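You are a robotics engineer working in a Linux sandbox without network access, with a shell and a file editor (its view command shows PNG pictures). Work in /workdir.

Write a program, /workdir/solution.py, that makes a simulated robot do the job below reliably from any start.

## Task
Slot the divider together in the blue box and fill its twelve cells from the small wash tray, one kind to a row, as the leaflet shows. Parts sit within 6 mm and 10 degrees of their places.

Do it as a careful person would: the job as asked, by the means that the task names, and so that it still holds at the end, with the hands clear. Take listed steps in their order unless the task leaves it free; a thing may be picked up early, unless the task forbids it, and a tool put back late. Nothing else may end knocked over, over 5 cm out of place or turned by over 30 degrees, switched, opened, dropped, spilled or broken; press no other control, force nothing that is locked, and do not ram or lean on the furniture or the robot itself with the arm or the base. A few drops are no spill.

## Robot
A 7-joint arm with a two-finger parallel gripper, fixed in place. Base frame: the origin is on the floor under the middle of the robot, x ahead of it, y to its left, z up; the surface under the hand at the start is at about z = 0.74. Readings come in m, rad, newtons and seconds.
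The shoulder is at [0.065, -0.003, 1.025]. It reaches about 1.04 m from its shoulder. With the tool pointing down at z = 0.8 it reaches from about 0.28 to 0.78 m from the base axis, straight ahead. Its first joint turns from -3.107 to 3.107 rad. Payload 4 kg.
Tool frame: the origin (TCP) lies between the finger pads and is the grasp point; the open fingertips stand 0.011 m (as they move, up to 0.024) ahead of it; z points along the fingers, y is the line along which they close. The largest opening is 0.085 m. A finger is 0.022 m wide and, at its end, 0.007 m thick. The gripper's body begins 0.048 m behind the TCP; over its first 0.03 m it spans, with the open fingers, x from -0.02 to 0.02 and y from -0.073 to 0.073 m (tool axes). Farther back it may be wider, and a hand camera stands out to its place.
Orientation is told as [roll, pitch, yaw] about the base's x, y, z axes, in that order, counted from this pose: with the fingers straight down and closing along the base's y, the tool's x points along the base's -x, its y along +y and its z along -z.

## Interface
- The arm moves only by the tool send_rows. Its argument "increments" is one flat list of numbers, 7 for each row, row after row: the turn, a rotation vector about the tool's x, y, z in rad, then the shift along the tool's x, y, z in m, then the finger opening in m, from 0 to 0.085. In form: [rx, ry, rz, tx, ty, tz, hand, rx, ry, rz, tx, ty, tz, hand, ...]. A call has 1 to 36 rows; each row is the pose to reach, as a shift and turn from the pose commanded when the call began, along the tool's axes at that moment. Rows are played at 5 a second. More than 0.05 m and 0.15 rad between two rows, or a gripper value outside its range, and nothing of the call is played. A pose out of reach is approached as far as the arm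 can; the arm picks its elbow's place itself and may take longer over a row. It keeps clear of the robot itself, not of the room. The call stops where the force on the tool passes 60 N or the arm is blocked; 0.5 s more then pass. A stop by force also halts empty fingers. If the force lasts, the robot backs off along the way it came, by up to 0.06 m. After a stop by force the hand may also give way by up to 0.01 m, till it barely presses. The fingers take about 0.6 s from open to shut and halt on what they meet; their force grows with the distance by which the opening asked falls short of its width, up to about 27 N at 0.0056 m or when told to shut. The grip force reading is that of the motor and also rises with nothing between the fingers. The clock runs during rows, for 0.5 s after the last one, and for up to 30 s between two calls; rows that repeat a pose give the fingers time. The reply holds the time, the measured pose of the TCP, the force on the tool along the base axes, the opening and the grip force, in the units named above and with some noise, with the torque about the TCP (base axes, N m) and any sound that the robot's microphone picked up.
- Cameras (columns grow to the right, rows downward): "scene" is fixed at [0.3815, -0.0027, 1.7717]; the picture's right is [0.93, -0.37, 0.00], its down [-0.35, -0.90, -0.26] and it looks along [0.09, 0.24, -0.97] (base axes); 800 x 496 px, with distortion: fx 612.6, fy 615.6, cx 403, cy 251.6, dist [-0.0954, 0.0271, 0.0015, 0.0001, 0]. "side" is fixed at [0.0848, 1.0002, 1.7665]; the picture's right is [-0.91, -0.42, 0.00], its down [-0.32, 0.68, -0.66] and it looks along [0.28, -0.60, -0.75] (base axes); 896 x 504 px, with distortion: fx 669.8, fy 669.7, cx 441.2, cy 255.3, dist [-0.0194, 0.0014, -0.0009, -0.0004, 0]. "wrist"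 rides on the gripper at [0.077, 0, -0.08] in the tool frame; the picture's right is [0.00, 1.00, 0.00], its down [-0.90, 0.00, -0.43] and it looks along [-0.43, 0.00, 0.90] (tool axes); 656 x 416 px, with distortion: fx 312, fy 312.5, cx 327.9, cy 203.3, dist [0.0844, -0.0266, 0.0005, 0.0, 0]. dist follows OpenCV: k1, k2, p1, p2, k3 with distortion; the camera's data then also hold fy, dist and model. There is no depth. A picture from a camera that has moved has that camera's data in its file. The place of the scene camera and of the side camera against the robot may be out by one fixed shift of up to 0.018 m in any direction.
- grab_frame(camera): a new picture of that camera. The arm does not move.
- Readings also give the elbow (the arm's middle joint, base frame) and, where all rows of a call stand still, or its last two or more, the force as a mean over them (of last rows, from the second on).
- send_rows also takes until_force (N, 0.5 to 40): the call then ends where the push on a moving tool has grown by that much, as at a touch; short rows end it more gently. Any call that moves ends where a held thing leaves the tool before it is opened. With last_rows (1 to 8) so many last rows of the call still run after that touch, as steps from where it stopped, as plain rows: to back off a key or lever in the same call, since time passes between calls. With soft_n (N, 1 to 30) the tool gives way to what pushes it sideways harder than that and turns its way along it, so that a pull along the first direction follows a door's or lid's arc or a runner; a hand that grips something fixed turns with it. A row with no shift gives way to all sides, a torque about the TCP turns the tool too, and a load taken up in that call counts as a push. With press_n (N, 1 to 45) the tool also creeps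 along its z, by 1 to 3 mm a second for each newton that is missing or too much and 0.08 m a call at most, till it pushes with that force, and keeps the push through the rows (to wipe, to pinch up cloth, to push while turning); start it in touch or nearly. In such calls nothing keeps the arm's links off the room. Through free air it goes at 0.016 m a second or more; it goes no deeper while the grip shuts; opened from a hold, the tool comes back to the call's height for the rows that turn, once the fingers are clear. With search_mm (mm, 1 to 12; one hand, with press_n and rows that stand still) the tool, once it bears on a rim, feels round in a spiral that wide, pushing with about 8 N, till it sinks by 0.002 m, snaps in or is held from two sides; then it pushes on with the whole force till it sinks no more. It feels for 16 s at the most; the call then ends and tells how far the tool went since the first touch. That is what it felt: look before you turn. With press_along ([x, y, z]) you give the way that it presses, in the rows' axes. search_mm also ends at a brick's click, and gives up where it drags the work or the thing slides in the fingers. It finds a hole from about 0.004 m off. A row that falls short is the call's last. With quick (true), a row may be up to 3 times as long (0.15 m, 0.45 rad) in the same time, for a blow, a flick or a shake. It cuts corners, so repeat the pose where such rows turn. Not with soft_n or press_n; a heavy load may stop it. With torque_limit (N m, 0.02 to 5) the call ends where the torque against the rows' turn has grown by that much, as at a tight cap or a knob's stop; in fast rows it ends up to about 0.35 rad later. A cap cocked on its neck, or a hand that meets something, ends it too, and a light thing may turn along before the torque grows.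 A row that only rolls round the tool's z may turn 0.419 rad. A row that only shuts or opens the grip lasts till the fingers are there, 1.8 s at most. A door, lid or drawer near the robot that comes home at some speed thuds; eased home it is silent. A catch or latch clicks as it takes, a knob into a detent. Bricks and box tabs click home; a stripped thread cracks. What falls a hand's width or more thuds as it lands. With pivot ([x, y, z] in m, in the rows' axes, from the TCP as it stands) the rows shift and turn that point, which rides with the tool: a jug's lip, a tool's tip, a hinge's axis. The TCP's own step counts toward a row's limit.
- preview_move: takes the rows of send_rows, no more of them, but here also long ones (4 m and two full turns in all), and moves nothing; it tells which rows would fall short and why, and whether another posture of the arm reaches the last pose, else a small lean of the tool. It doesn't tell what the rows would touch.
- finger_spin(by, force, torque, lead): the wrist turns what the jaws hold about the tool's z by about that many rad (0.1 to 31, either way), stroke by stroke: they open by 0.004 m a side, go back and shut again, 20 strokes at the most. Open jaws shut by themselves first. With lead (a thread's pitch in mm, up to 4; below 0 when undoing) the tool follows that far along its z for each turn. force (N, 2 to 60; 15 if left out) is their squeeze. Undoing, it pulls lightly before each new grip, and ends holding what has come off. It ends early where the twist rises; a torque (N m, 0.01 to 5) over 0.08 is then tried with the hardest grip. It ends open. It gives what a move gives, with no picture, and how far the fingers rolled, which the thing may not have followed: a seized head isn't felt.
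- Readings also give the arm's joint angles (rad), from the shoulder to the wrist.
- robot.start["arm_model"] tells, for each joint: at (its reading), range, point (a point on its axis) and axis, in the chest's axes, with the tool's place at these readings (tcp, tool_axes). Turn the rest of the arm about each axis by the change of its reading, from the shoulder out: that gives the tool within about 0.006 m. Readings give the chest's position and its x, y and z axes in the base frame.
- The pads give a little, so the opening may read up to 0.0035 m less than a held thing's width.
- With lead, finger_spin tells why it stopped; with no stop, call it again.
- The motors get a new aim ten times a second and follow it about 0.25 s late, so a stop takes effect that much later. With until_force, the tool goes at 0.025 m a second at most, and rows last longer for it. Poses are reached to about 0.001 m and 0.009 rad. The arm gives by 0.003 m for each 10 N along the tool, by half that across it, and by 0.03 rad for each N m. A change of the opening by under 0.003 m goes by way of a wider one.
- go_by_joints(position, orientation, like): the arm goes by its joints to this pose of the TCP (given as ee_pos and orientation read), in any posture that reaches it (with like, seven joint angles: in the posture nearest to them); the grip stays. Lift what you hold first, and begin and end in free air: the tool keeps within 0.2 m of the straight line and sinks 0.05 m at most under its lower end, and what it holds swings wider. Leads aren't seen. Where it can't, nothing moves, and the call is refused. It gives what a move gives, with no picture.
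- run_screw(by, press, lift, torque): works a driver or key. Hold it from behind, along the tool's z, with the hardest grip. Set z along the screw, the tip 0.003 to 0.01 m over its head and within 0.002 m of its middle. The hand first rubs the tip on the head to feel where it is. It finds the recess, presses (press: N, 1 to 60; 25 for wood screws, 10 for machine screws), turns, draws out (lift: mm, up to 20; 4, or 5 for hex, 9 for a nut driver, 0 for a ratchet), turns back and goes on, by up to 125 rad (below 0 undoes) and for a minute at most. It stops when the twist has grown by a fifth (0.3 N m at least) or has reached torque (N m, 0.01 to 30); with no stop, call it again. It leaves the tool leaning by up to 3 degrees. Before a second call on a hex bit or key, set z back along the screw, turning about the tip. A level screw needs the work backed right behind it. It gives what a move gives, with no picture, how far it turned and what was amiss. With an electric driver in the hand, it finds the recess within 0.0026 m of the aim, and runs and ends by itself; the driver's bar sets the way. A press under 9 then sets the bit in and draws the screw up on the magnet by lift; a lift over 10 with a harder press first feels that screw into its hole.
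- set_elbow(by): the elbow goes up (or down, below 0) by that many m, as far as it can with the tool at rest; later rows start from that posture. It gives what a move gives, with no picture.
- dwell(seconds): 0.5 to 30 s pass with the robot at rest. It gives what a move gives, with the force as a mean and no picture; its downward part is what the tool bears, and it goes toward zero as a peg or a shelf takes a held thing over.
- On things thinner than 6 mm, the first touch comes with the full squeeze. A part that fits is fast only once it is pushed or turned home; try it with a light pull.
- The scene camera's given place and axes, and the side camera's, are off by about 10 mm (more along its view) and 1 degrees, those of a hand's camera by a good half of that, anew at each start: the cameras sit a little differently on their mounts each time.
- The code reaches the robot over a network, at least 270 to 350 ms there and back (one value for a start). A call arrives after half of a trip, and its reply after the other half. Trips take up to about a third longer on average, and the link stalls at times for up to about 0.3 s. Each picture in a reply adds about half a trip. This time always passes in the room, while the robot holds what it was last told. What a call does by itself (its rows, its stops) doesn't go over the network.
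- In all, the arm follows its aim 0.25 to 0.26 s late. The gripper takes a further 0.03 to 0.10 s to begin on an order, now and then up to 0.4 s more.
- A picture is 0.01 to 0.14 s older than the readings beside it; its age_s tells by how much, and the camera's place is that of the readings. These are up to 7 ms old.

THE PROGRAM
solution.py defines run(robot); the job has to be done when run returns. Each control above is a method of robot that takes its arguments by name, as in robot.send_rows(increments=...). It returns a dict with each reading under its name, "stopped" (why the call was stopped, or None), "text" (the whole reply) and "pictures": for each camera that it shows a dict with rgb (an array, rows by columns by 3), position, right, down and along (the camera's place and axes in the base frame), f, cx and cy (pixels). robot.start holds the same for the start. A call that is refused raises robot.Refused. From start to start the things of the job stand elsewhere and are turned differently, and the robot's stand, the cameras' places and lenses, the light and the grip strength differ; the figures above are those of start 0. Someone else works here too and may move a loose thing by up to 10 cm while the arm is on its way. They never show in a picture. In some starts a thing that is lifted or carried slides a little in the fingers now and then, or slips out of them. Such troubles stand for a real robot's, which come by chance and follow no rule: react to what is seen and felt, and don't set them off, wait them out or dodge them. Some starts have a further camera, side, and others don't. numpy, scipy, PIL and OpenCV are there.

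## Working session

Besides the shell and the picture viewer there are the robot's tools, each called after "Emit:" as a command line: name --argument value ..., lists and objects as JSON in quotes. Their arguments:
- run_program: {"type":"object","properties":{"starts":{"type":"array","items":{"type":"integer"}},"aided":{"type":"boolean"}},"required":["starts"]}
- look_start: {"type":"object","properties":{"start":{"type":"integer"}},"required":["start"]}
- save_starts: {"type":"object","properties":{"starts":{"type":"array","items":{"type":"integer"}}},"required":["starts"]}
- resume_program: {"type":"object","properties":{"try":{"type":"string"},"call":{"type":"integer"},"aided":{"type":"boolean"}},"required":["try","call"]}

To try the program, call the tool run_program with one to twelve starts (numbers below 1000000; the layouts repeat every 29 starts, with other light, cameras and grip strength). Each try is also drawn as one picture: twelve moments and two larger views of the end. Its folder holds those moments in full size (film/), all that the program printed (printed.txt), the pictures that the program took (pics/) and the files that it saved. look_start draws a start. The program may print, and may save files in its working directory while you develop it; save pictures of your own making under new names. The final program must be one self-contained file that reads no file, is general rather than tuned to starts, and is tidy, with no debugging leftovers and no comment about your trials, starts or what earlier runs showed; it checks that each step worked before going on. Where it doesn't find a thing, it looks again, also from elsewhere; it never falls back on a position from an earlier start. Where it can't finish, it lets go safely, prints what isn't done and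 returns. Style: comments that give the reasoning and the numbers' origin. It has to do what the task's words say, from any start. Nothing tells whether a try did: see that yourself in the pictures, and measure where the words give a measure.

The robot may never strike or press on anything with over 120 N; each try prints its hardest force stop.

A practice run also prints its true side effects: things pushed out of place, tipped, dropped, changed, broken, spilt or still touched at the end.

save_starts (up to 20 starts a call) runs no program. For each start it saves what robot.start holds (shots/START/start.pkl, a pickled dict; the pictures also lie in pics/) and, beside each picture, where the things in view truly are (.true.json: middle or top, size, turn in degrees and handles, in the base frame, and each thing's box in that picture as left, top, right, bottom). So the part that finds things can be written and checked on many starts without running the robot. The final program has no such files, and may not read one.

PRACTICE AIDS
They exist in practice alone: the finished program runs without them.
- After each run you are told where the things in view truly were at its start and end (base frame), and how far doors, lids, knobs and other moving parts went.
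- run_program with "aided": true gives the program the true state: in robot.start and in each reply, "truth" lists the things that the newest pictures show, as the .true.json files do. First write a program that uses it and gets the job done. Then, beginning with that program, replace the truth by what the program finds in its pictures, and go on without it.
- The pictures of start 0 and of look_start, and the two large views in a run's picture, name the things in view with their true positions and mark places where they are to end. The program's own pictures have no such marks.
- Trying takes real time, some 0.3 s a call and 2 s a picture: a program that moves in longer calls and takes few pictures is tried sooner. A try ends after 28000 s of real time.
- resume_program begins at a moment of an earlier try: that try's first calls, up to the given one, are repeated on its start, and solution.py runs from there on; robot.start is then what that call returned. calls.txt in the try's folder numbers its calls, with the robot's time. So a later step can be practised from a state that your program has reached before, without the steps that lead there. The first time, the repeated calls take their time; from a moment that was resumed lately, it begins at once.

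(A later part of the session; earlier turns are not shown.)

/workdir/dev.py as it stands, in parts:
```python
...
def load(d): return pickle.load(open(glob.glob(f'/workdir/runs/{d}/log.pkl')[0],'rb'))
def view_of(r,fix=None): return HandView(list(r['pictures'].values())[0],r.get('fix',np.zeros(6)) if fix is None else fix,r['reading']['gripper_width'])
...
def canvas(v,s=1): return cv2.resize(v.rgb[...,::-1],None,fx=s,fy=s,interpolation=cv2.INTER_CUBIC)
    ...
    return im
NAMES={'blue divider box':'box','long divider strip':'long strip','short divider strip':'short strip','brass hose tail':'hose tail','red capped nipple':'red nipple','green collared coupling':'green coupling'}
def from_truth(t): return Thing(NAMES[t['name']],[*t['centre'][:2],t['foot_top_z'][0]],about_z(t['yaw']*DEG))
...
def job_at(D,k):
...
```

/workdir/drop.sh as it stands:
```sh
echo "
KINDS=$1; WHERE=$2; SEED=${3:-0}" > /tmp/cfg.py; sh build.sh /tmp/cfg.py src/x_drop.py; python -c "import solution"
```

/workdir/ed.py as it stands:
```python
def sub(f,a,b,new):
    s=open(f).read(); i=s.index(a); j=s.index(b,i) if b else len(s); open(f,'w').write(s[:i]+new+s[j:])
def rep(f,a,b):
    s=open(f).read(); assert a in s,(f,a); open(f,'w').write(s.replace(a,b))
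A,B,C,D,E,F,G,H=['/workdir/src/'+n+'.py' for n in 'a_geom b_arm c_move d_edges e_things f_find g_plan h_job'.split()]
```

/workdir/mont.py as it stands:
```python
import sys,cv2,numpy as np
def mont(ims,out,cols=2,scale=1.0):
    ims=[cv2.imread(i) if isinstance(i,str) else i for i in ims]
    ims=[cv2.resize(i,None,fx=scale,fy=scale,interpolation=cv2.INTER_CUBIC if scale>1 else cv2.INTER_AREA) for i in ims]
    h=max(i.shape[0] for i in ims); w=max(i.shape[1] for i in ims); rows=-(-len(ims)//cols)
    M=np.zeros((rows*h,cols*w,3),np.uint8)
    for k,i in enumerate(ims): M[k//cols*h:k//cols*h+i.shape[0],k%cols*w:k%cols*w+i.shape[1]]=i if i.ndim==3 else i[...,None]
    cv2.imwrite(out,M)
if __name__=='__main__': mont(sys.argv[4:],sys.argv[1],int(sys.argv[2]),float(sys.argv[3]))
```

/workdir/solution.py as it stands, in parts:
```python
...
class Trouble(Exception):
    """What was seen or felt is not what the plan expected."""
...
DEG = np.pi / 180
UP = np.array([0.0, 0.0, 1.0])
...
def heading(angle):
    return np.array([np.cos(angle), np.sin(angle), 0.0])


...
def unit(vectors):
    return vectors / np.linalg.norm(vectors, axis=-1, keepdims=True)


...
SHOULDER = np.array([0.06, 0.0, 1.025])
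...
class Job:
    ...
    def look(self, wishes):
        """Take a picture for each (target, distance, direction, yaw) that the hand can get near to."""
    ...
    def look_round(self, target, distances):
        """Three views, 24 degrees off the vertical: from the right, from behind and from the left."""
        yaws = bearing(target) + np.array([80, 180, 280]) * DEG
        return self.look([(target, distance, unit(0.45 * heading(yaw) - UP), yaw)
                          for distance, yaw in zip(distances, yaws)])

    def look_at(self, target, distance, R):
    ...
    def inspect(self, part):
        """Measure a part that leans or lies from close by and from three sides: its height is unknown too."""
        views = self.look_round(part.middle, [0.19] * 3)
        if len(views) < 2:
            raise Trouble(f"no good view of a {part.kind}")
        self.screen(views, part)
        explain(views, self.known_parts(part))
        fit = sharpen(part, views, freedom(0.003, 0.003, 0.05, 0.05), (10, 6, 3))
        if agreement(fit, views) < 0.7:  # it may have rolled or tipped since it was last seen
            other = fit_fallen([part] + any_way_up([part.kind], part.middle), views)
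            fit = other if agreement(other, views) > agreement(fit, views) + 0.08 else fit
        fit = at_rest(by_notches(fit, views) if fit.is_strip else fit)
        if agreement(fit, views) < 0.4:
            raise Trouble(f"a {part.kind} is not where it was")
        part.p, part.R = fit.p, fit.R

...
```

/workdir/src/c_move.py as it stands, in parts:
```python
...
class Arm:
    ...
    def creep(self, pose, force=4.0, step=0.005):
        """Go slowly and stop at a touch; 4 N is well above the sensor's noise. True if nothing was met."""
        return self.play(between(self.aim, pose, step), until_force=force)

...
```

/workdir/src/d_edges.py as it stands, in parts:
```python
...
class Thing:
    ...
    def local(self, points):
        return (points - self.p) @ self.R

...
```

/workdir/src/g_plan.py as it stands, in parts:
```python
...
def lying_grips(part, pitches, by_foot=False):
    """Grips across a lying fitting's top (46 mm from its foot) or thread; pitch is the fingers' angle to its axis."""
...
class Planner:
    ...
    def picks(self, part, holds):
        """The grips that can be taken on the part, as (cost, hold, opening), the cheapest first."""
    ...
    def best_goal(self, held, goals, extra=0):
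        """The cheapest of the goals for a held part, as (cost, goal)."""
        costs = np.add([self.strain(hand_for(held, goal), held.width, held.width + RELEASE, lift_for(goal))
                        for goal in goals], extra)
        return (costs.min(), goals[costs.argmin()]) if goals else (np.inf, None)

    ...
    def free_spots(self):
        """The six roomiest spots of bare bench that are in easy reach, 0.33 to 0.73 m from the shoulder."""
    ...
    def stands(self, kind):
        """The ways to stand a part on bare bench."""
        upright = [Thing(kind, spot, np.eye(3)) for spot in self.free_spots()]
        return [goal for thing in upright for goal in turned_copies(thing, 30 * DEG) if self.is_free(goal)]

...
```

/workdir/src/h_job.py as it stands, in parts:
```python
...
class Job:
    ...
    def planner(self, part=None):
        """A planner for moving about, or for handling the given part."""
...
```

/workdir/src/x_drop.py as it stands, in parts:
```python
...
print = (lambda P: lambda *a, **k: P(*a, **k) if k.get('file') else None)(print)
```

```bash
        if self.held and self.arm.width < 0.4 * self.held.width:
            kind, self.held = self.held.kind, None
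            raise Trouble(f"a {kind} slipped from the fingers")

    def measure_hold(self, view):
        """See how a strip sits in the fingers, as it has 1 mm of play in the box, and mask the held part."""
        part = self.held.carried(*view.tool)
        if part.is_strip:
            along, across = part.R[:, 0], view.tool[1][:, 1]
            part = refine(part, [view], np.c_[[0.001 * along, 0.0003 * across], np.zeros((2, 3))], (7, 3))
        was = self.held.carried(*view.tool); say('   hold', (part.middle - was.middle) @ view.tool[1] * 1e3, agreement(part, [view]), against(self, was), against(self, part))  #DBG
        self.held.p = part.seen_from(*view.tool).p
        view.clear *= 1 - view.silhouette([part], 3)

    # ---- Placing a part ----------------------------------------------------------------------------------------------

    def lower(self, goal, entry):
        """Lower the held part by touch from `entry` over the goal. Returns (landed, the way off what stopped it)."""
        arm, pose = self.arm, hand_for(self.held, goal)
        self.travel(raised(pose, lift_for(goal)))
        free_force, free_moment = arm.rest()
        arm.settle(raised(pose, entry))
        for _ in range(5):
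            self.check_hold()
            if arm.creep(raised(pose, -0.007), 3, 0.002):  # there was nothing under it
                return False, np.zeros(3)
            self.check_hold()
            if arm.p[2] - pose[0][2] < 0.002:
                return True, np.zeros(3)
            force, moment = arm.rest(sink=0.0015)  # after a mere graze the push is gone; on an edge it grows
            say('   lean', (arm.p - pose[0]) @ goal.R * 1e3, (force - free_force) @ goal.R, (moment - free_moment) @ goal.R)  #DBG
            if (force - free_force)[2] > 1.5:
                break
        # The moment about the part's middle tells on which side it bears.
        middle = self.held.carried(arm.p, arm.R).middle - arm.p
        bears_at = np.cross(UP, moment - free_moment - np.cross(middle, force - free_force))
        # A part that slid down in the fingers lands early; the lowest edge that could stop it is 19 mm up.
        return arm.p[2] - pose[0][2] < (0.012 if goal.lean < FALLEN else 0.007), -unit(bears_at + 1e-9)

    def let_go(self):
        arm = self.arm
        part, self.held = self.held.carried(arm.p, arm.R), None
        arm.rest(arm.width + RELEASE)
        arm.creep(raised(arm.aim, 0.02), 12)
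        arm.rise(lift_for(part) - 0.02)

    def set_down(self, goal):
        landed, _ = self.lower(goal, 0.02)
        if not landed and goal is not self.source:
            self.bumps += goal.solids()
            raise Trouble(f"a {goal.kind} cannot be set down there")
        self.let_go()
        self.parts.append(goal)

    def put_in(self, places):
        """Put the held part into the handiest of these places, and return that. Nothing is forced.

        A part that comes down on an edge is lifted, aimed anew and moved off that edge by a share of its play.
        """
        nudge = np.zeros(3)
        for _ in range(7):
            choices = {goal: place for place in places for goal in turned_copies(seat(self.box, place))}
            cost, choice = self.planner().best_goal(self.held, list(choices))
            if cost == np.inf:
                raise Trouble("the hand has no room at the box")
            before = self.box
            self.track_box(hand_for(self.held, choice)[1])
            if np.abs(self.box.corners() - before.corners()).max() > 0.008:  # moved too far for the choice to hold
                continue
            goal = choice.seen_from(before.p, before.R).carried(self.box.p + nudge, self.box.R)
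            # A strip meets the rim 40 mm over its seat, a fitting's hexagon meets the divider 24 mm over it.
            landed, away = self.lower(goal, 0.044 if goal.is_strip else 0.03)
            if landed:
                self.let_go()
                return choices[choice]
            say('   BLOCKED', away @ self.box.R)  #DBG
            part = self.held.carried(self.arm.p, self.arm.R)
            if part.p[2] > BENCH_Z + BOX_HEIGHT + 0.012:
                raise Trouble("something is in the way in the box")
            nudge += (0.0009 if goal.is_strip else 0.0015) * away
            self.arm.rise(lift_for(part))
        raise Trouble(f"a {self.held.kind} does not go in")

    def confirm(self, place):
        """Look at the part just placed, and in doubt at the whole box from three sides."""
        self.done.add(place)
        if not self.is_seated(place, [self.track_box(tool_axes(yaw_and_tilt(self.arm.R)[0]))]):
            self.check_box()

    # ---- Choosing the next step --------------------------------------------------------------------------------------

    def plan(self, part, places):
        """The next move for a part, as (hold, opening, where to set it down), or None if it cannot be gripped.

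        Best is straight into one of the places, with no setting down. Next is to stand it on bare bench, where it
        can be gripped anew. Last is to lay it somewhere from where it can be raised.
        """
        planner, lying = self.planner(part), part.lean > FALLEN
        # The tips stay above the rack's combs (16 mm up a strip) and the box's rim (40 mm up a fitting).
        depths = (0.017, 0.026) if part.is_strip else (0.043, 0.049)
        choices = [top_grips(part, lowest) for lowest in depths if part.lean < 50 * DEG]
        if part.is_strip and part.lean > 60 * DEG and part.p[2] > BENCH_Z + 0.04:
            choices.append(scoop_grips(part))
        seats = [goal for place in places for goal in turned_copies(seat(self.box, place))]
        for holds in choices if part.is_strip or not lying else ():
            plan = planner.transfer(part, holds, seats)
            if plan:
                return *plan[:2], None

        if lying and not part.is_strip:
            choices.append(lying_grips(part, (10, 25, 38, 46, 54, 62, 70)))
        stands = planner.stands(part.kind)
        for holds in choices:
            plan = planner.transfer(part, holds, stands, [3 * np.linalg.norm(goal.p - self.box.p) for goal in stands])
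            if plan:
                return plan
        if not lying:
            return None

        beds = planner.rim_beds(part, self.box) if part.is_strip and places else planner.bench_beds(part)
        if part.is_strip:
            choices = [flat_grips(part)]
        else:
            steep = lying_grips(part, range(60, 150, 10)) + lying_grips(part, range(90, 150, 10), by_foot=True)
            choices = [steep, end_grips(part)]
        plans = (planner.transfer(part, holds, list(beds), list(beds.values())) for holds in choices)
        return next(filter(None, plans), None)

    def move_on(self, part, places):
        """Bring a part one move nearer to these places, or with no places out of the way. False if it cannot be."""
        say('==', part.kind, part.p, round(part.lean / DEG))  #DBG
        if part.lean > 0.1 * DEG:
            self.inspect(part)
        plan = self.plan(part, places)
        if not plan:
            return False
        held, opening, goal = plan
        say('   plan pitch', round(np.arctan2(held.R[0, 2], -held.R[2, 2]) / DEG), opening, 'via', goal and (self.bench.local(goal.p), round(goal.lean / DEG)))  #DBG
        self.pick(part, held, opening)
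        if goal:
            self.set_down(goal)
        else:
            self.confirm(self.put_in(places))
        return True

    def drag(self, part, pose, shift):
        """Feel for the part with shut tips and draw it along, pressing by 2 mm, which is a few newtons."""
        self.travel(raised(pose, 0.08), 0.0)
        self.arm.creep(raised(pose, 0.008))
        if not self.arm.creep(raised(pose, -0.008), 3, 0.002):
            p, R = raised(self.arm.aim, -0.002)
            self.arm.play([(p, R)])
            self.arm.creep((p + shift, R), 10, 0.002)
        self.arm.rise(0.08)
        part.p = part.p + shift  # a guess, to be inspected

    def make_room(self, part):
        """Free a part that cannot be gripped: drag it, or else (and every fourth time) take a neighbour away."""
        stroke = part.lean > 15 * DEG and self.effort % 4 < 3 and self.planner(part).stroke(part)
        if stroke:
            say('   DRAG', stroke[1] @ self.bench.R * 1e3)  #DBG
            self.drag(part, *stroke)
            return True
        seated = {seat(self.box, place): place for place in self.done if place[0] in PROFILES}
        apart = {other: np.linalg.norm(other.at(0.04 * UP) - part.at(0.04 * UP)) for other in [*self.parts, *seated]}
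        for other in sorted((other for other in apart if 0 < apart[other] < 0.09), key=apart.get):
            if other in seated:
                self.done.remove(seated[other])
                self.parts.append(other)
            if self.move_on(other, []):
                return True
        return False

    def step(self, kind):
        """Make one move towards placing a part of this kind. Whatever lies loose in the box comes first."""
        def rank(part):
            # Fallen fittings go early, as they may roll; fallen strips late, when the rack is empty. Then the nearest.
            return (part.lean > 5 * DEG) == part.is_strip, np.linalg.norm(part.p - SHOULDER)

        places = [place for place in PLACES if place[0] == kind and place not in self.done]
        strays = [part for part in self.parts if (abs(self.box.local(part.middle)[:2]) < BOX_HALF + 0.005).all()]
        parts = sorted(strays or [part for part in self.parts if part.kind == kind], key=rank)
        if any(self.move_on(part, places if part.kind == kind else []) for part in parts):
            return
        if not any(self.make_room(part) for part in parts):
            raise Trouble(f"no {kind} can be taken" if parts else f"a {kind} is missing")

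    def make_safe(self):
        """Get the hand above everything, in a known posture, and put back what it holds."""
        self.arm.rest()
        with contextlib.suppress(Trouble):
            self.check_hold()
        lowest = self.held.carried(*self.arm.aim).bottom if self.held else self.arm.p[2] - 0.05
        if lowest < CARRY_Z:
            self.arm.play(self.arm.way_up(CARRY_Z - lowest))
        if self.arm.is_tangled():
            self.reset_posture()
        if self.held:
            self.set_down(self.source)

    def work(self):
        """Fill the places in the leaflet's order, until a last look from three sides finds all in order."""
        kinds = list(dict.fromkeys(place[0] for place in PLACES))
        surveyed, most_done = False, 0
        while True:
            left = [place[0] for place in PLACES if place[0] in kinds and place not in self.done]
            try:
                if not surveyed or self.arm.is_tangled():
                    self.make_safe()
                if not surveyed:
                    self.survey()
                    surveyed = True
                elif left:
                    self.step(left[0])
                else:
                    self.check_box()
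                    final(self)  #DBG
                    return
            except (Trouble, self.robot.Refused) as trouble:
                print(f"{trouble}; looking again")
                say('TROUBLE', trouble)  #DBG
                surveyed = False
            self.effort = 0 if len(self.done) > most_done else self.effort + 1
            most_done = max(most_done, len(self.done))
            if self.effort > PATIENCE:  # the other rows can be filled without this one, but none without the divider
                if not left or left[0] in STRIP_HALF:
                    raise Trouble("no headway is being made")
                kinds.remove(left[0])
                self.effort = 0

    def withdraw(self):
        """End with an empty hand, high over the bench."""
        with contextlib.suppress(Trouble, self.robot.Refused):
            self.make_safe()
        with contextlib.suppress(Trouble, self.robot.Refused):
            if self.held:  # it could not be put back, so it is lowered onto whatever is under it
                self.arm.creep(raised(self.arm.aim, BENCH_Z - self.arm.p[2]))
                self.let_go()
            self.travel(self.home())


def run(robot):
    job = Job(robot)
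    try:
        job.begin()
        job.work()
    except (Trouble, robot.Refused) as trouble:
        print(f"Cannot go on: {trouble}")
    if job.bench:
        job.withdraw()
    missing = collections.Counter(place[0] for place in PLACES if place not in job.done)
    if missing:
        say('NOT DONE', dict(missing))  #DBG
        print("Not in place:", ", ".join(f"{count} x {kind}" for kind, count in missing.items()))
    else:
        print("The divider and all twelve fittings were seen in their places.")
EOF
cat > /tmp/p1.py <<'EOF'
from ed import *
X='/workdir/src/x_debug.py'
rep(X,"""def record(job, reply, tag):
    pic = dict(reply['pictures']['wrist'])
""","""def record(job, pic):
    pic = dict(pic); S = [f.name for f in traceback.extract_stack()]
    tag = ('refind' if 'find_box_again' in S else ('hover' if job.held else 'done') if 'track_box' in S else 'inspect' if 'inspect' in S else
           ('strip' if 'look_at' in S else 'above') if 'reach_for' in S else 'box' if 'look_round' in S else 'survey')
""")
rep('/workdir/reg.py','j.things()[1:]','j.known_parts()')
rep('/workdir/dev.py','j.things()','[j.box,*j.known_parts()]')
rep('/workdir/src/x_res.py','j.things()','[j.box,*j.known_parts()]')
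EOF
./py /tmp/p1.py; echo 'cat src/[a-w]_*.py | grep -v "#DBG$" > solution.py' > final.sh; sh final.sh; ./py -c "import solution"; wc solution.py; awk 'length>120{print FILENAME":"FNR}' solution.py; python -m pyflakes solution.py 2>&1 | head; grep -n "def urgency" -A2 old/src_026/h_job.py
```

```text
  2003  13001 101517 solution.py
python3.13: No module named pyflakes
466:def urgency(part):
467-    return (part.lean > 5 * DEG) != (part.kind in STRIP_HALF), np.linalg.norm(part.p - SHOULDER)
468-
```

```bash
cd /workdir && cat > /tmp/p1.py <<'EOF'
from ed import *
sub(H,"            # Fallen fittings go early","\n        places = [place for","""            # A fallen strip goes first, as it needs room across the box; a fallen fitting last, when its
            # neighbours are gone. Otherwise the nearest part goes first.
            return (part.lean > 5 * DEG) != part.is_strip, np.linalg.norm(part.p - SHOULDER)
""")
rep(H,"""        return self.look([(target, distance, unit(0.45 * heading(yaw) - UP), yaw)
                          for distance, yaw in zip(distances, yaws)])
""","""        views = self.look([(target, distance, unit(0.45 * heading(yaw) - UP), yaw)
                           for distance, yaw in zip(distances, yaws)])
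        if len(views) < 2:
            raise Trouble("there is no room for a close look")
        return views
""")
rep(H,"""        if len(views) < 2:
            raise Trouble(f"no good view of a {part.kind}")
""","")
EOF
./py /tmp/p1.py; cat > lint.py <<'EOF'
import ast,builtins,re,symtable,collections
s=open('/workdir/solution.py').read(); import solution
def walk(t):
    for y in t.get_symbols():
        if y.is_global() and y.is_referenced() and not hasattr(solution,y.get_name()) and not hasattr(builtins,y.get_name()): print('undefined',y.get_name(),t.get_name())
    for c in t.get_children(): walk(c)
walk(symtable.symtable(s,'s','exec'))
T=ast.parse(s); use=collections.Counter(n.id if isinstance(n,ast.Name) else n.attr for n in ast.walk(T) if isinstance(n,(ast.Name,ast.Attribute)) and isinstance(n.ctx,ast.Load))
defs={n.name for n in ast.walk(T) if isinstance(n,(ast.FunctionDef,ast.ClassDef))}|{n.id if isinstance(n,ast.Name) else n.attr for n in ast.walk(T) if isinstance(n,(ast.Name,ast.Attribute)) and isinstance(n.ctx,ast.Store)}
print('unused',[d for d in defs if not use[d]])
print('self attrs undefined',{n.attr for n in ast.walk(T) if isinstance(n,ast.Attribute) and isinstance(n.value,(ast.Name,ast.Attribute)) and ast.unparse(n.value) in('self','arm','self.arm','view','part','held','planner','thing','goal','fit')}-defs)
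for f in ast.walk(T):
    if isinstance(f,ast.FunctionDef):
        L={n.id for n in ast.walk(f) if isinstance(n,ast.Name) and isinstance(n.ctx,ast.Load)}
        S={n.id for n in ast.walk(f) if isinstance(n,ast.Name) and isinstance(n.ctx,ast.Store)}|{a.arg for a in f.args.args}
        if S-L-{'_','self'}: print(f.name,'unused local',S-L)
print('long',[i+1 for i,l in enumerate(s.splitlines()) if len(l)>120], 'words',re.findall(r'(?i)\b(trial\w*|truth|debug|starts\b|earlier)',s))
EOF
sh final.sh; ./py lint.py; sh drop.sh "{'fit':.35,'strip':.25}" "['lift','lift','way','box','box']" 5; (./py reg.py > /tmp/reg.txt 2>&1 &)
```

```text
undefined kind top
undefined profile top
undefined r top
undefined low top
undefined high top
undefined colour top
undefined half top
undefined y top
undefined x top
unused ['_', 'brass', 'run']
self attrs undefined {'mean'}
long [] words []
```

Emit:
run_program --starts '[31,39,44,53]' --aided true

```text
start 31: the program ran to its end; ended at 3376 s after 1518 calls; force stops 0; side effects: dv nipple on the floor; picture: runs/027_start31/film.png
truly, at the start (base frame, m): blue divider box middle [0.47, 0.443, 0.763], turned -43.0 degrees; long divider strip middle [0.293, 0.636, 0.771], turned -55.0 degrees; long divider strip middle [0.261, 0.615, 0.771], turned -55.0 degrees; short divider strip middle [0.23, 0.593, 0.771], turned -55.0 degrees; short divider strip middle [0.199, 0.571, 0.771], turned -55.0 degrees; short divider strip middle [0.168, 0.549, 0.771], turned -55.0 degrees; brass hose tail middle [0.418, 0.343, 0.77], turned 160.0 degrees; brass hose tail middle [0.52, 0.088, 0.77], turned -82.0 degrees; brass hose tail middle [0.776, 0.278, 0.77], turned -96.0 degrees; brass hose tail middle [0.477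, 0.228, 0.776], turned 164.0 degrees; red capped nipple middle [0.362, 0.265, 0.769], turned -20.0 degrees; red capped nipple middle [0.629, 0.304, 0.775], turned 150.0 degrees; red capped nipple middle [0.563, 0.05, 0.769], turned -127.0 degrees; red capped nipple middle [0.634, 0.098, 0.769], turned 113.0 degrees; green collared coupling middle [0.752, 0.412, 0.768], turned -47.0 degrees; green collared coupling middle [0.591, 0.342, 0.774], turned 160.0 degrees
truly, at the end (base frame, m): blue divider box middle [0.469, 0.441, 0.763], turned -43.0 degrees; long divider strip middle [0.455, 0.425, 0.765], turned -43.0 degrees; long divider strip middle [0.483, 0.456, 0.765], turned -43.0 degrees; short divider strip middle [0.438, 0.469, 0.765], turned -133.0 degrees; short divider strip middle [0.5, 0.412, 0.765], turned -133.0 degrees; short divider strip middle [0.469, 0.44, 0.765], turned -133.0 degrees; brass hose tail middle [0.452, 0.514, 0.776], turned -164.0 degrees; brass hose tail middle [0.512, 0.457, 0.776], turned -44.0 degrees; brass hose tail middle [0.546, 0.429, 0.776], turned -103.0 degrees; brass hose tail middle [0.26, 0.436, 0.753], turned -96.0 degrees; red capped nipple middle [0.484, 0.426, 0.775], turned -43.0 degrees; red capped nipple middle [0.695, 0.406, 0.754], turned 32.0 degrees; red capped nipple middle [0.764, 0.254, 0.014], turned 76.0 degrees; red capped nipple middle [0.453, 0.456, 0.775], turned -43.0 degrees; green collared coupling middle [0.398, 0.577, 0.768], turned -120.0 degrees; green collared coupling middle [0.592, 0.341, 0.774], turned 161.0 degrees

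start 39: the program ran to its end; ended at 1061 s after 523 calls; force stops 0; side effects: dv tail on the floor; picture: runs/027_start39/film.png
truly, at the start (base frame, m): blue divider box middle [0.512, 0.429, 0.763], turned -45.0 degrees; long divider strip middle [0.401, 0.579, 0.771], turned -67.0 degrees; long divider strip middle [0.366, 0.565, 0.771], turned -67.0 degrees; short divider strip middle [0.331, 0.55, 0.771], turned -67.0 degrees; short divider strip middle [0.296, 0.535, 0.771], turned -67.0 degrees; short divider strip middle [0.26, 0.521, 0.771], turned -67.0 degrees; brass hose tail middle [0.697, 0.231, 0.776], turned 161.0 degrees; brass hose tail middle [0.884, 0.211, 0.77], turned 118.0 degrees; brass hose tail middle [0.404, 0.273, 0.77], turned 105.0 degrees; brass hose tail middle [0.758, 0.085, 0.77], turned -9.0 degrees; red capped nipple middle [0.809, 0.327, 0.769], turned -54.0 degrees; red capped nipple middle [0.898, 0.278, 0.769], turned -114.0 degrees; red capped nipple middle [0.455, 0.319, 0.769], turned 122.0 degrees; red capped nipple middle [0.774, 0.231, 0.775], turned 147.0 degrees; green collared coupling middle [0.593, 0.308, 0.768], turned 34.0 degrees; green collared coupling middle [0.593, 0.064, 0.768], turned -40.0 degrees
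truly, at the end (base frame, m): blue divider box middle [0.512, 0.427, 0.763], turned -46.0 degrees; long divider strip middle [0.527, 0.44, 0.765], turned 134.0 degrees; long divider strip middle [0.497, 0.412, 0.765], turned 134.0 degrees; short divider strip middle [0.541, 0.396, 0.765], turned -136.0 degrees; short divider strip middle [0.482, 0.457, 0.765], turned -136.0 degrees; short divider strip middle [0.511, 0.427, 0.765], turned -136.0 degrees; brass hose tail middle [0.529, 0.471, 0.776], turned -161.0 degrees; brass hose tail middle [0.556, 0.44, 0.776], turned -166.0 degrees; brass hose tail middle [-0.193, 0.3, 0.013], turned 153.0 degrees; brass hose tail middle [0.496, 0.504, 0.776], turned 13.0 degrees; red capped nipple middle [0.809, 0.327, 0.769], turned -54.0 degrees; red capped nipple middle [0.898, 0.278, 0.769], turned -114.0 degrees; red capped nipple middle [0.455, 0.319, 0.769], turned 122.0 degrees; red capped nipple middle [0.774, 0.231, 0.775], turned 147.0 degrees; green collared coupling middle [0.593, 0.308, 0.768], turned 34.0 degrees; green collared coupling middle [0.593, 0.064, 0.768], turned -40.0 degrees

start 44: the program ran to its end; ended at 2099 s after 980 calls; force stops 0; side effects: none; picture: runs/027_start44/film.png
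truly, at the start (base frame, m): blue divider box middle [0.454, 0.352, 0.763], turned 30.0 degrees; long divider strip middle [0.301, 0.501, 0.771], turned -48.0 degrees; long divider strip middle [0.273, 0.475, 0.771], turned -48.0 degrees; short divider strip middle [0.245, 0.45, 0.771], turned -48.0 degrees; short divider strip middle [0.217, 0.424, 0.771], turned -48.0 degrees; short divider strip middle [0.189, 0.398, 0.771], turned -48.0 degrees; brass hose tail middle [0.356, 0.196, 0.77], turned -156.0 degrees; brass hose tail middle [0.608, -0.05, 0.77], turned -80.0 degrees; brass hose tail middle [0.665, 0.122, 0.776], turned 141.0 degrees; brass hose tail middle [0.433, 0.117, 0.77], turned -95.0 degrees; red capped nipple middle [0.843, 0.155, 0.769], turned 36.0 degrees; red capped nipple middle [0.506, 0.201, 0.769], turned -136.0 degrees; red capped nipple middle [0.341, 0.268, 0.769], turned -40.0 degrees; red capped nipple middle [0.74, 0.064, 0.769], turned 167.0 degrees; green collared coupling middle [0.627, 0.083, 0.774], turned -176.0 degrees; green collared coupling middle [0.495, 0.053, 0.768], turned -101.0 degrees
truly, at the end (base frame, m): blue divider box middle [0.452, 0.351, 0.763], turned 30.0 degrees; long divider strip middle [0.441, 0.369, 0.765], turned -150.0 degrees; long divider strip middle [0.462, 0.332, 0.765], turned -150.0 degrees; short divider strip middle [0.488, 0.372, 0.765], turned -60.0 degrees; short divider strip middle [0.452, 0.351, 0.765], turned -60.0 degrees; short divider strip middle [0.415, 0.33, 0.765], turned -60.0 degrees; brass hose tail middle [0.485, 0.419, 0.776], turned -30.0 degrees; brass hose tail middle [0.375, 0.356, 0.776], turned -33.0 degrees; brass hose tail middle [0.412, 0.377, 0.776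], turned -149.0 degrees; brass hose tail middle [0.45, 0.398, 0.776], turned -91.0 degrees; red capped nipple middle [0.469, 0.362, 0.775], turned -150.0 degrees; red capped nipple middle [0.506, 0.382, 0.775], turned 149.0 degrees; red capped nipple middle [0.433, 0.339, 0.775], turned -30.0 degrees; red capped nipple middle [0.394, 0.319, 0.775], turned 30.0 degrees; green collared coupling middle [0.492, 0.326, 0.774], turned -151.0 degrees; green collared coupling middle [0.419, 0.284, 0.774], turned -32.0 degrees

start 53: the program ran to its end; ended at 2014 s after 948 calls; force stops 0; side effects: none; picture: runs/027_start53/film.png
truly, at the start (base frame, m): blue divider box middle [0.526, 0.374, 0.763], turned -39.0 degrees; long divider strip middle [0.392, 0.554, 0.771], turned -36.0 degrees; long divider strip middle [0.37, 0.523, 0.771], turned -36.0 degrees; short divider strip middle [0.348, 0.492, 0.771], turned -36.0 degrees; short divider strip middle [0.325, 0.461, 0.771], turned -36.0 degrees; short divider strip middle [0.303, 0.431, 0.771], turned -36.0 degrees; brass hose tail middle [0.612, -0.007, 0.77], turned 135.0 degrees; brass hose tail middle [0.436, 0.218, 0.77], turned -25.0 degrees; brass hose tail middle [0.874, 0.174, 0.77], turned 9.0 degrees; brass hose tail middle [0.384, 0.335, 0.77], turned 116.0 degrees; red capped nipple middle [0.544, 0.051, 0.769], turned 46.0 degrees; red capped nipple middle [0.503, 0.239, 0.769], turned -52.0 degrees; red capped nipple middle [0.659, 0.198, 0.775], turned 146.0 degrees; red capped nipple middle [0.823, 0.331, 0.769], turned 22.0 degrees; green collared coupling middle [0.502, 0.099, 0.768], turned -57.0 degrees; green collared coupling middle [0.697, 0.236, 0.774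], turned 160.0 degrees
truly, at the end (base frame, m): blue divider box middle [0.522, 0.371, 0.763], turned -39.0 degrees; long divider strip middle [0.535, 0.387, 0.765], turned 141.0 degrees; long divider strip middle [0.509, 0.355, 0.765], turned 141.0 degrees; short divider strip middle [0.555, 0.345, 0.765], turned 51.0 degrees; short divider strip middle [0.522, 0.371, 0.765], turned -129.0 degrees; short divider strip middle [0.489, 0.397, 0.765], turned -129.0 degrees; brass hose tail middle [0.532, 0.418, 0.776], turned -159.0 degrees; brass hose tail middle [0.565, 0.391, 0.776], turned 140.0 degrees; brass hose tail middle [0.5, 0.443, 0.776], turned -159.0 degrees; brass hose tail middle [0.598, 0.364, 0.776], turned 81.0 degrees; red capped nipple middle [0.539, 0.359, 0.775], turned 22.0 degrees; red capped nipple middle [0.506, 0.383, 0.775], turned -38.0 degrees; red capped nipple middle [0.572, 0.332, 0.775], turned 142.0 degrees; red capped nipple middle [0.472, 0.411, 0.775], turned -98.0 degrees; green collared coupling middle [0.481, 0.353, 0.774], turned -39.0 degrees; green collared coupling middle [0.512, 0.326, 0.774], turned -159.0 degrees
```

```bash
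cd /workdir; python sumup.py 027 | sed 's/ | /|/g; s/hose tail/hose/g; s/red nipple/red/g; s/green coupling/green/g' | cut -c1-1900; cat /tmp/reg.txt
```

```text
027_start31 S 0 {s3, l2} []|DROP long box|!a long slipped|S 0 {s3, l2} [(long, 16)]|DROP short box|!a short slipped|S 3 {s2} [(short, 89)]|via:short|H:short[-0.4  0.1  3.3][0.3 0.3 3.3]t0|DROP short lift|!a short slipped|S 4 {s1} [(short, 91)]|via:short|!a short cannot be set down there|S 4 {s1} [(short, 89)]|via:short|DROP hose lift|!a hose slipped|S 5 {h4} []|DROP hose way|!a hose slipped|S 6 {h3} [(hose, 101)]|via:hose|via:hose|via:hose|via:hose|via:hose|via:hose|via:hose|via:hose|via:hose|via:hose|via:hose|via:hose|via:hose|via:hose|via:hose|via:hose|via:hose|via:hose|via:hose|via:hose|via:hose|via:hose|via:hose|via:hose|via:hose|DROP red lift|!a red slipped|S 9 {r2, h1} [(hose, 102)]|DROP red lift|!a red slipped|S 10 {g3, h1} [(hose, 102)]|!a red is missing|S 10 {r1, h1} [(red, 96), (hose, 101)]|via:green|!no red can be taken|S 10 {r1, h1} [(red, 95), (hose, 102)]|!no red can be taken|S 10 {r1, h1} [(red, 96), (hose, 102)]|!no red can be taken|S 10 {r1, h1} [(red, 95), (hose, 102)]|!no red can be taken|RESULT 10
027_start39 S 0 {l2, s3} []|B:long|!a short slipped|S 3 {s2} [(short, 91)]|via:short|DROP hose way|!a hose slipped|S 5 {h3, g4} []|DROP hose box|!a hose slipped|S 7 {h1} []|!a hose is missing|S 8 {g4} []|!a hose is missing|S 8 {g4} []|!a hose is missing|S 8 {g4} []|!a hose is missing|S 8 {g4} []|!a hose is missing|S 8 {g4} []|!a hose is missing|RESULT 8
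027_start44 S 0 {l2, s3} []|DROP long box|!a long slipped|S 0 {l2, s3} [(long, 15)]|H:long[-1.  -0.8  2.5][-0.8 -0.4  2.5]t1|B:long|H:long[-0.3 -0.3  2.6][-0.3 -0.3  2.6]t0|DROP short box|!a short slipped|S 3 {s2} []|DROP short lift|!a short slipped|S 4 {s1} []|DROP hose lift|!a hose slipped|S 5 {h4} [(hose, 106)]|DROP hose way|!a hose slipped|S 6 {h3} [(hose, 106), (hose, 94)]|via:hose|via:hose|via:hose|via:hose|DROP red lift|!a red slipped|S 9 {r4} []|DROP red lift|!a red slipped|S 10 {r3, g4} [(red, 96)]|!the fingers missed a red|S 10 {r3, g4} [(red, 96)]|via:red|via:red|H:green[-0.5 -2.6  0.7][-0.5 -2.6  0.7]t0|H:green[-0.3 -2.7  0.3][-0.3 -2.7  0.3]t1|DROP green lift|!a green slipped|S 16 {g1} [(green, 99)]|via:green|via:green|FINAL 15 worst mm/yaw/tilt [3.48 3.   0.  ]|RESULT 17
027_start53 S 0 {l2, s3} []|DROP short box|!a short slipped|S 2 {s3} []|B:short|DROP short lift|!a short slipped|S 4 {s1} [(short, 88)]|via:short|H:short[ 0.9  0.9 -3.2][ 1.7  1.8 -3.2]t0|B:short|H:short[ 0.7  1.6 -2.9][-0.4  0.3 -3. ]t0|DROP hose lift|!a hose slipped|S 5 {r3, h4} [(hose, 101)]|DROP hose lift|!a hose slipped|S 7 {h2} [(hose, 101), (hose, 101)]|via:hose|via:hose|via:hose|via:hose|via:hose|DROP hose box|!a hose slipped|S 8 {g4} []|!a hose is missing|S 8 {h1} [(hose, 150)]|DRAG [-8.03 -8.92  0.  ]|DROP red box|!a red slipped|!the arm fell short of a pose|!the arm fell short of a pose|S 9 {g4} []|FINAL 15 worst mm/yaw/tilt [2.26 1.   1.  ]|RESULT 17
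015_start13_73 16 12 []
015_start13_90 16 11 []
016_start9_75 16 15 []
022_start20_68 17 12 ['short strip [ 17.81 -15.13 5.92] yaw -2.1 lean 6/0']
024_start27_154 16 23 []
102 cases; mean cpu 10.882352941176471 least [0.51 0.51 0.52 0.52 0.55 0.57] [0.06 0.1  0.18 0.19 0.19 0.2 ]
```

```bash
cd /workdir && grep -v "play\|pic" runs/027_start31/out.txt | grep -A200 "hose tail', 101" | grep "==\|plan\|inspect" | sed -n 5,26p | cut -c1-170; echo; grep -v "play\|pic" runs/027_start31/out.txt | grep "==\|plan\|inspect" | tail -3; grep -B4 -A6 "fell short" runs/027_start53/out.txt | cut -c1-200
```

```text
== hose tail [0.44 0.29 0.76] 101
   inspect [0.44 0.29 0.76] 100.569 0.736 0.622 T[0.9 0.5 0.7] 12.0 tilt 100
   plan pitch -90 0.044 via (array([-0.54,  0.12,  0.02]), 97)
== hose tail [0.29 0.44 0.76] 97
   inspect [0.29 0.44 0.76] 100.574 0.814 0.528 T[ 0.9 -0.2  0.9] 12.7 tilt 100
   plan pitch -100 0.044 via (array([-0.54,  0.12,  0.02]), 97)
== hose tail [0.29 0.44 0.76] 97
   inspect [0.29 0.44 0.76] 100.947 0.842 0.532 T[ 0.7 -0.5  0.9] 12.6 tilt 100
   plan pitch -100 0.044 via (array([-0.54,  0.12,  0.02]), 97)
== hose tail [0.29 0.44 0.76] 97
   inspect [0.29 0.44 0.76] 100.36 0.828 0.539 T[1.  0.3 1. ] 12.3 tilt 100
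   plan pitch -100 0.044 via (array([-0.54,  0.12,  0.02]), 97)
== hose tail [0.29 0.44 0.76] 97
   inspect [0.29 0.44 0.76] 100.514 0.809 0.533 T[ 0.5 -0.3  1. ] 12.7 tilt 100
   plan pitch -100 0.044 via (array([-0.54,  0.12,  0.02]), 97)
== hose tail [0.29 0.44 0.76] 97
   inspect [0.29 0.44 0.76] 100.628 0.863 0.549 T[ 1.2 -0.2  0.8] 12.5 tilt 100
   plan pitch -100 0.044 via (array([-0.54,  0.12,  0.02]), 97)
== hose tail [0.29 0.44 0.76] 97
   inspect [0.29 0.44 0.76] 100.606 0.843 0.516 T[ 0.7 -0.3  0.8] 12.5 tilt 100
   plan pitch -100 0.044 via (array([-0.54,  0.12,  0.02]), 97)
== hose tail [0.29 0.44 0.76] 97

   inspect [0.72 0.42 0.76] 95.362 0.596 0.315 T[ 0.2 -0.2  1. ] 27.5 tilt 95
== red nipple [0.72 0.42 0.76] 95
   inspect [0.72 0.42 0.76] 95.394 0.608 0.312 T[ 0.4 -0.2  1.1] 27.5 tilt 95
   pic 177 survey
   play 7  t 1567.7 err [ 1.72  3.23 -0.06] [-0.62 -2.94 -3.68] z 1.055 F [-0.6  0.9  0. ] w 0.01 
   pic 178 survey
   play 8  t 1570.7 err [8.64 1.07 2.04] [ 2.9   0.81 -0.98] z 1.057 F [-0.3  0.7  1. ] w 0.01 
TROUBLE the arm fell short of a pose
   play 4  t 1572.4 err [ 0.  -0.1  1. ] [ 2.19  0.11 -1.57] z 1.058 F [ 0.1 -0.6 -0.3] w 0.01 
   play 4  t 1574.0 err [-0.1 -0.1  1. ] [ 2.19  0.11 -1.57] z 1.058 F [-0.5 -0.2  0.6] w 0.01 
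   play 14  t 1577.7 err [-6.91 -1.41 -1.36] [ 2.26  0.83 -2.94] z 1.053 F [ 0.  -0.6 -0.6] w 0.01 
   pic 179 survey
   play 10  t 1581.2 err [-7.93 -0.33  2.04] [-1.86 -2.01 -3.91] z 1.057 F [-0.4 -0.4 -0.1] w 0.01 
TROUBLE the arm fell short of a pose
   play 4  t 1582.8 err [ 0.4  0.1 -0.2] [-0.62  0.78 -2.  ] z 1.056 F [0.  0.1 0.7] w 0.01 
   play 4  t 1584.5 err [ 0.4  0.1 -0.2] [-0.62  0.78 -2.  ] z 1.056 F [ 0.7 -0.2  1.2] w 0.01 
   play 7  t 1586.9 err [ 0.72 -0.48 -0.46] [-1.02  2.39  0.53] z 1.054 F [-0.9  0.9  0.2] w 0.01 
   pic 180 survey
   play 6  t 1589.6 err [0.1  0.25 1.24] [-0.81 -1.66  3.96] z 1.056 F [-0.3  0.3 -0.8] w 0.01 
   pic 181 survey
```

```bash
cd /workdir && cat > /tmp/t.py <<'EOF'
from dev import *
D=load('027_start53')
for k in (170,176,177,178,179,180,181): print(k,D['log'][k]['reading']['joint angles'], D['log'][k]['reading']['text'][:0])
D=load('027_start31'); I=[k for k,r in enumerate(D['log']) if r['tag']=='inspect']
ims=[]
for k in (I[32],I[-1]):
    j=job_at(D,k); j.bumps=[]; j.effort=0; v=view_of(D['log'][k])
    part=min([p for p in j.parts if p.lean>1],key=lambda p:np.linalg.norm(p.p-v.p))
    pl=j.planner(part); print(k,part.kind,j.bench.local(part.middle),j.bench.R.T@part.R[:,2],'spots',j.bench.local(np.array(pl.free_spots()))[:,:2].round(2).tolist(),'stands',len(pl.stands(part.kind)))
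    P=pl.picks(part,lying_grips(part,(10,25,38,46,54,62,70))); print(len(P),[(round(c,1),round(np.arccos(-h.R[2,2])/DEG),round(pl.best_goal(h,pl.stands(part.kind))[0],1)) for c,h,o in P][:10])
    print('boards',[j.bench.local(b.p) for b in j.boards])
    ims+= [canvas(v),canvas(j.V[3 if k==I[32] else 7])]
cv2.imwrite('/tmp/m.png',cv2.resize(np.vstack([np.hstack(ims[:2]),np.hstack(ims[2:])]),None,fx=.8,fy=.8))
EOF
./py /tmp/t.py
```

```text
170 [0.785, 0.874, -0.012, 1.107, 0.014, 1.141, -0.072] 
176 [0.661, 0.696, -0.024, 1.201, 0.012, 1.243, -0.056] 
177 [1.302, 0.293, 0.302, 1.587, 0.372, 1.178, -1.435] 
178 [1.525, 0.101, 0.033, 1.826, 0.45, 1.033, -1.257] 
179 [1.475, 0.393, 0.401, 1.463, 0.304, 1.283, -1.56] 
180 [1.363, 0.241, 0.44, 1.672, 0.162, 0.878, -0.632] 
181 [1.548, 0.0, 0.204, 1.929, 0.258, 0.824, -0.586] 
174 hose tail [-0.56  0.1   0.02] [-0.7  -0.7  -0.12] spots [[-0.56, 0.1], [-0.56, 0.17], [-0.48, 0.12], [-0.6, 0.06], [-0.56, 0.3], [-0.56, 0.23]] stands 72
11 [(np.float64(2.7), 70, np.float64(inf)), (np.float64(3.2), 62, np.float64(inf)), (np.float64(3.2), 70, np.float64(inf)), (np.float64(6.0), 62, np.float64(inf)), (np.float64(6.5), 54, np.float64(8.6)), (np.float64(7.8), 70, np.float64(inf)), (np.float64(7.8), 54, np.float64(8.5)), (np.float64(7.9), 70, np.float64(inf)), (np.float64(8.0), 70, np.float64(inf)), (np.float64(14.6), 62, np.float64(inf))]
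boards [array([-0.46,  0.35,  0.  ]), array([-1.18,  0.35,  0.  ])]
361 red nipple [-0.23  0.39  0.02] [-0.22 -0.97 -0.09] spots [[-0.39, 0.09], [-0.44, 0.11], [-0.56, 0.19], [-0.05, 0.06], [-0.05, 0.14], [-0.05, 0.2]] stands 72
0 []
boards [array([-0.46,  0.35,  0.  ]), array([-1.18,  0.35,  0.  ])]
```

View /tmp/m.png

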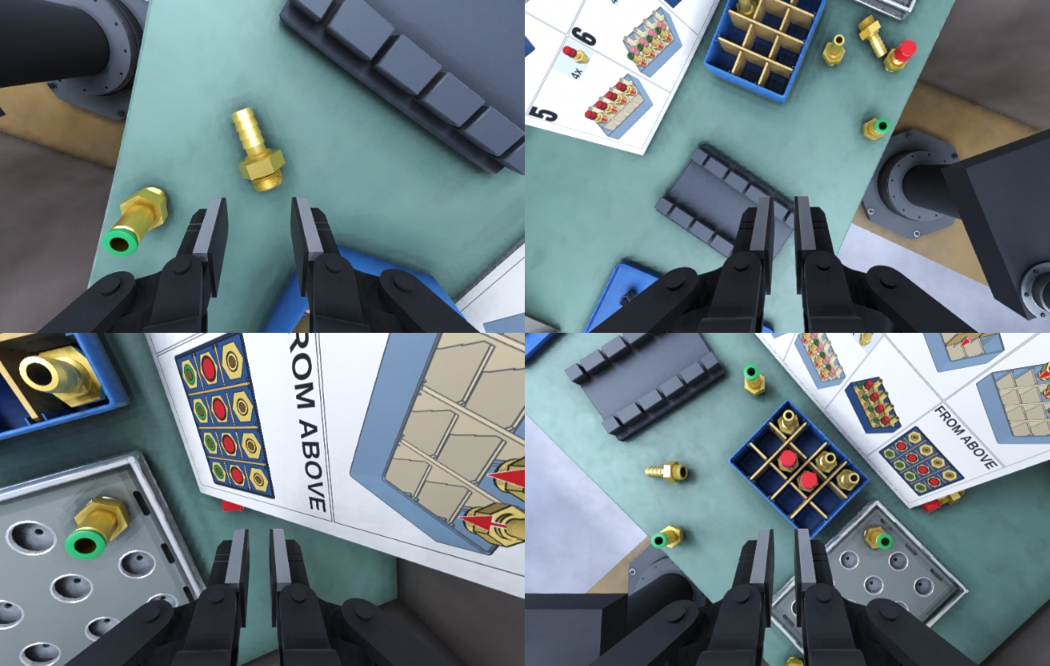

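```bash
cd /workdir && grep -B42 -A22 "fell short" runs/027_start53/out.txt | grep -v "pic\|seated\|  box" | sed 's/F \[.*\] w/w/; s/until_force/uf/' | cut -c1-130 | sed -n '12,62p'; cat > /tmp/t.py <<'EOF'
from dev import *
D=load('027_start53')
print(D['log'][179]['reading']['text'][:900])
EOF
./py /tmp/t.py
```

```text
   plan pitch 0 0.043 via None
   play 12  t 1538.2 err [-0.38 -1.22  0.65] [ 3.    0.1  -5.76] z 0.888 w 0.043 
   above [ 0.32 -0.24  0.  ] -0.061 0.867 0.846 T[0.5 0.5 0. ] 1.1 tilt 0
   play 4  t 1540.5 err [-2.04 -0.91 -0.85] [ 2.    0.07 -2.7 ] z 0.846 w 0.043 
   play 9 {'uf': 4.0} t 1543.2 err [-1.44 -0.51 -1.25] [ 1.    0.04 -1.7 ] z 0.805 w 0.043 
   play 1 {'uf': 4.0} t 1544.2 err [-0.44 -0.11  0.25] [ 1.    0.04 -1.7 ] z 0.807 w 0.043 
   play 4  t 1546.1 err [-0.24 -0.11  0.45] [ 1.    0.04 -1.7 ] z 0.807 w 0.022 
   play 6 {'uf': 12} t 1548.1 err [0.46 0.99 1.05] [ 1.    0.04 -1.7 ] z 0.833 w 0.022 
   play 4  t 1549.8 err [-0.24  0.69  0.5 ] [ 1.    0.04 -1.7 ] z 0.889 w 0.022 
   play 9  t 1552.6 err [2.11 2.34 0.32] [ 5.22  1.33 -6.11] z 0.938 w 0.022 
   hold [0. 0. 0.] 0.411 T[0.2 0.4 1.1] 1.0 tilt 0 T[0.2 0.4 1.1] 1.0 tilt 0
   play 3  t 1554.7 err [ 3.98 -0.18  2.3 ] [ 4.41  0.74 -6.59] z 0.9 w 0.022 
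DROP red nipple box
   play 3  t 1556.2 err [ 3.88 -0.18  2.8 ] [ 4.41  0.74 -6.59] z 0.901 w 0.027 
   play 4  t 1558.0 err [ 3.88 -0.18  2.6 ] [ 4.41  0.74 -6.59] z 0.901 w 0.0 
TROUBLE a red nipple slipped from the fingers
   play 4  t 1559.7 err [ 3.88 -0.18  2.6 ] [ 4.41  0.74 -6.59] z 0.901 w 0.0 
   play 4  t 1561.5 err [ 3.88 -0.18  2.6 ] [ 4.41  0.74 -6.59] z 0.901 w 0.01 
   play 12  t 1564.8 err [ 1.69 -0.77  0.94] [-0.12 -0.39 -1.85] z 1.056 w 0.01 
   play 7  t 1567.7 err [ 1.72  3.23 -0.06] [-0.62 -2.94 -3.68] z 1.055 w 0.01 
   play 8  t 1570.7 err [8.64 1.07 2.04] [ 2.9   0.81 -0.98] z 1.057 w 0.01 
TROUBLE the arm fell short of a pose
   play 4  t 1572.4 err [ 0.  -0.1  1. ] [ 2.19  0.11 -1.57] z 1.058 w 0.01 
   play 4  t 1574.0 err [-0.1 -0.1  1. ] [ 2.19  0.11 -1.57] z 1.058 w 0.01 
   play 14  t 1577.7 err [-6.91 -1.41 -1.36] [ 2.26  0.83 -2.94] z 1.053 w 0.01 
   play 10  t 1581.2 err [-7.93 -0.33  2.04] [-1.86 -2.01 -3.91] z 1.057 w 0.01 
TROUBLE the arm fell short of a pose
   play 4  t 1582.8 err [ 0.4  0.1 -0.2] [-0.62  0.78 -2.  ] z 1.056 w 0.01 
   play 4  t 1584.5 err [ 0.4  0.1 -0.2] [-0.62  0.78 -2.  ] z 1.056 w 0.01 
   play 7  t 1586.9 err [ 0.72 -0.48 -0.46] [-1.02  2.39  0.53] z 1.054 w 0.01 
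   play 6  t 1589.6 err [0.1  0.25 1.24] [-0.81 -1.66  3.96] z 1.056 w 0.01 
   play 8  t 1592.6 err [ 0.61  2.61 -3.16] [ 0.41  2.38 -2.44] z 1.052 w 0.01 
   play 8  t 1595.8 err [-1.02  3.53 -4.56] [ 3.59 -0.44  2.5 ] z 1.05 w 0.01 
   play 9  t 1599.5 err [-0.46  1.31 -2.06] [-0.77 -1.74  1.68] z 1.053 w 0.01 
   play 10  t 1602.8 err [ 1.87 -1.35 -2.66] [ 2.53 -1.63  5.07] z 1.052 w 0.01 
   play 8  t 1606.5 err [-0.24 -1.65 -5.36] [2.41 3.84 2.35] z 1.049 w 0.01 
   play 9  t 1609.6 err [ 0.04  1.12 -4.66] [1.55 1.85 3.08] z 1.05 w 0.01 
   play 6  t 1612.4 err [ 1.52  1.18 -4.26] [0.66 2.32 1.81] z 1.05 w 0.01 
   play 5  t 1614.9 err [ 1.28  0.77 -3.96] [-2.25  1.3   0.41] z 1.051 w 0.01 
time_s: 1577.7
ee_pos: [0.3475, 0.3828, 1.0533]
orientation: [-0.002, 0.443, 2.768]
ft_force: [0.0, -0.6, -0.6]
moment: [0.01, 0.02, -0.01]
gripper_width: 0.0099
finger_force: 0.0
joint angles: [1.475, 0.393, 0.401, 1.463, 0.304, 1.283, -1.56]
elbow: [0.0819, 0.1604, 1.4123]
joints allow a turn about the tool's z of: [1.571, -4.887]
chest position: [-0.0001, 0.0001, 1.0247]
chest axes: [[1.0, 0.0, 0.0], [0.0, 1.0, 0.0], [0.0, 0.0, 1.0]]
```

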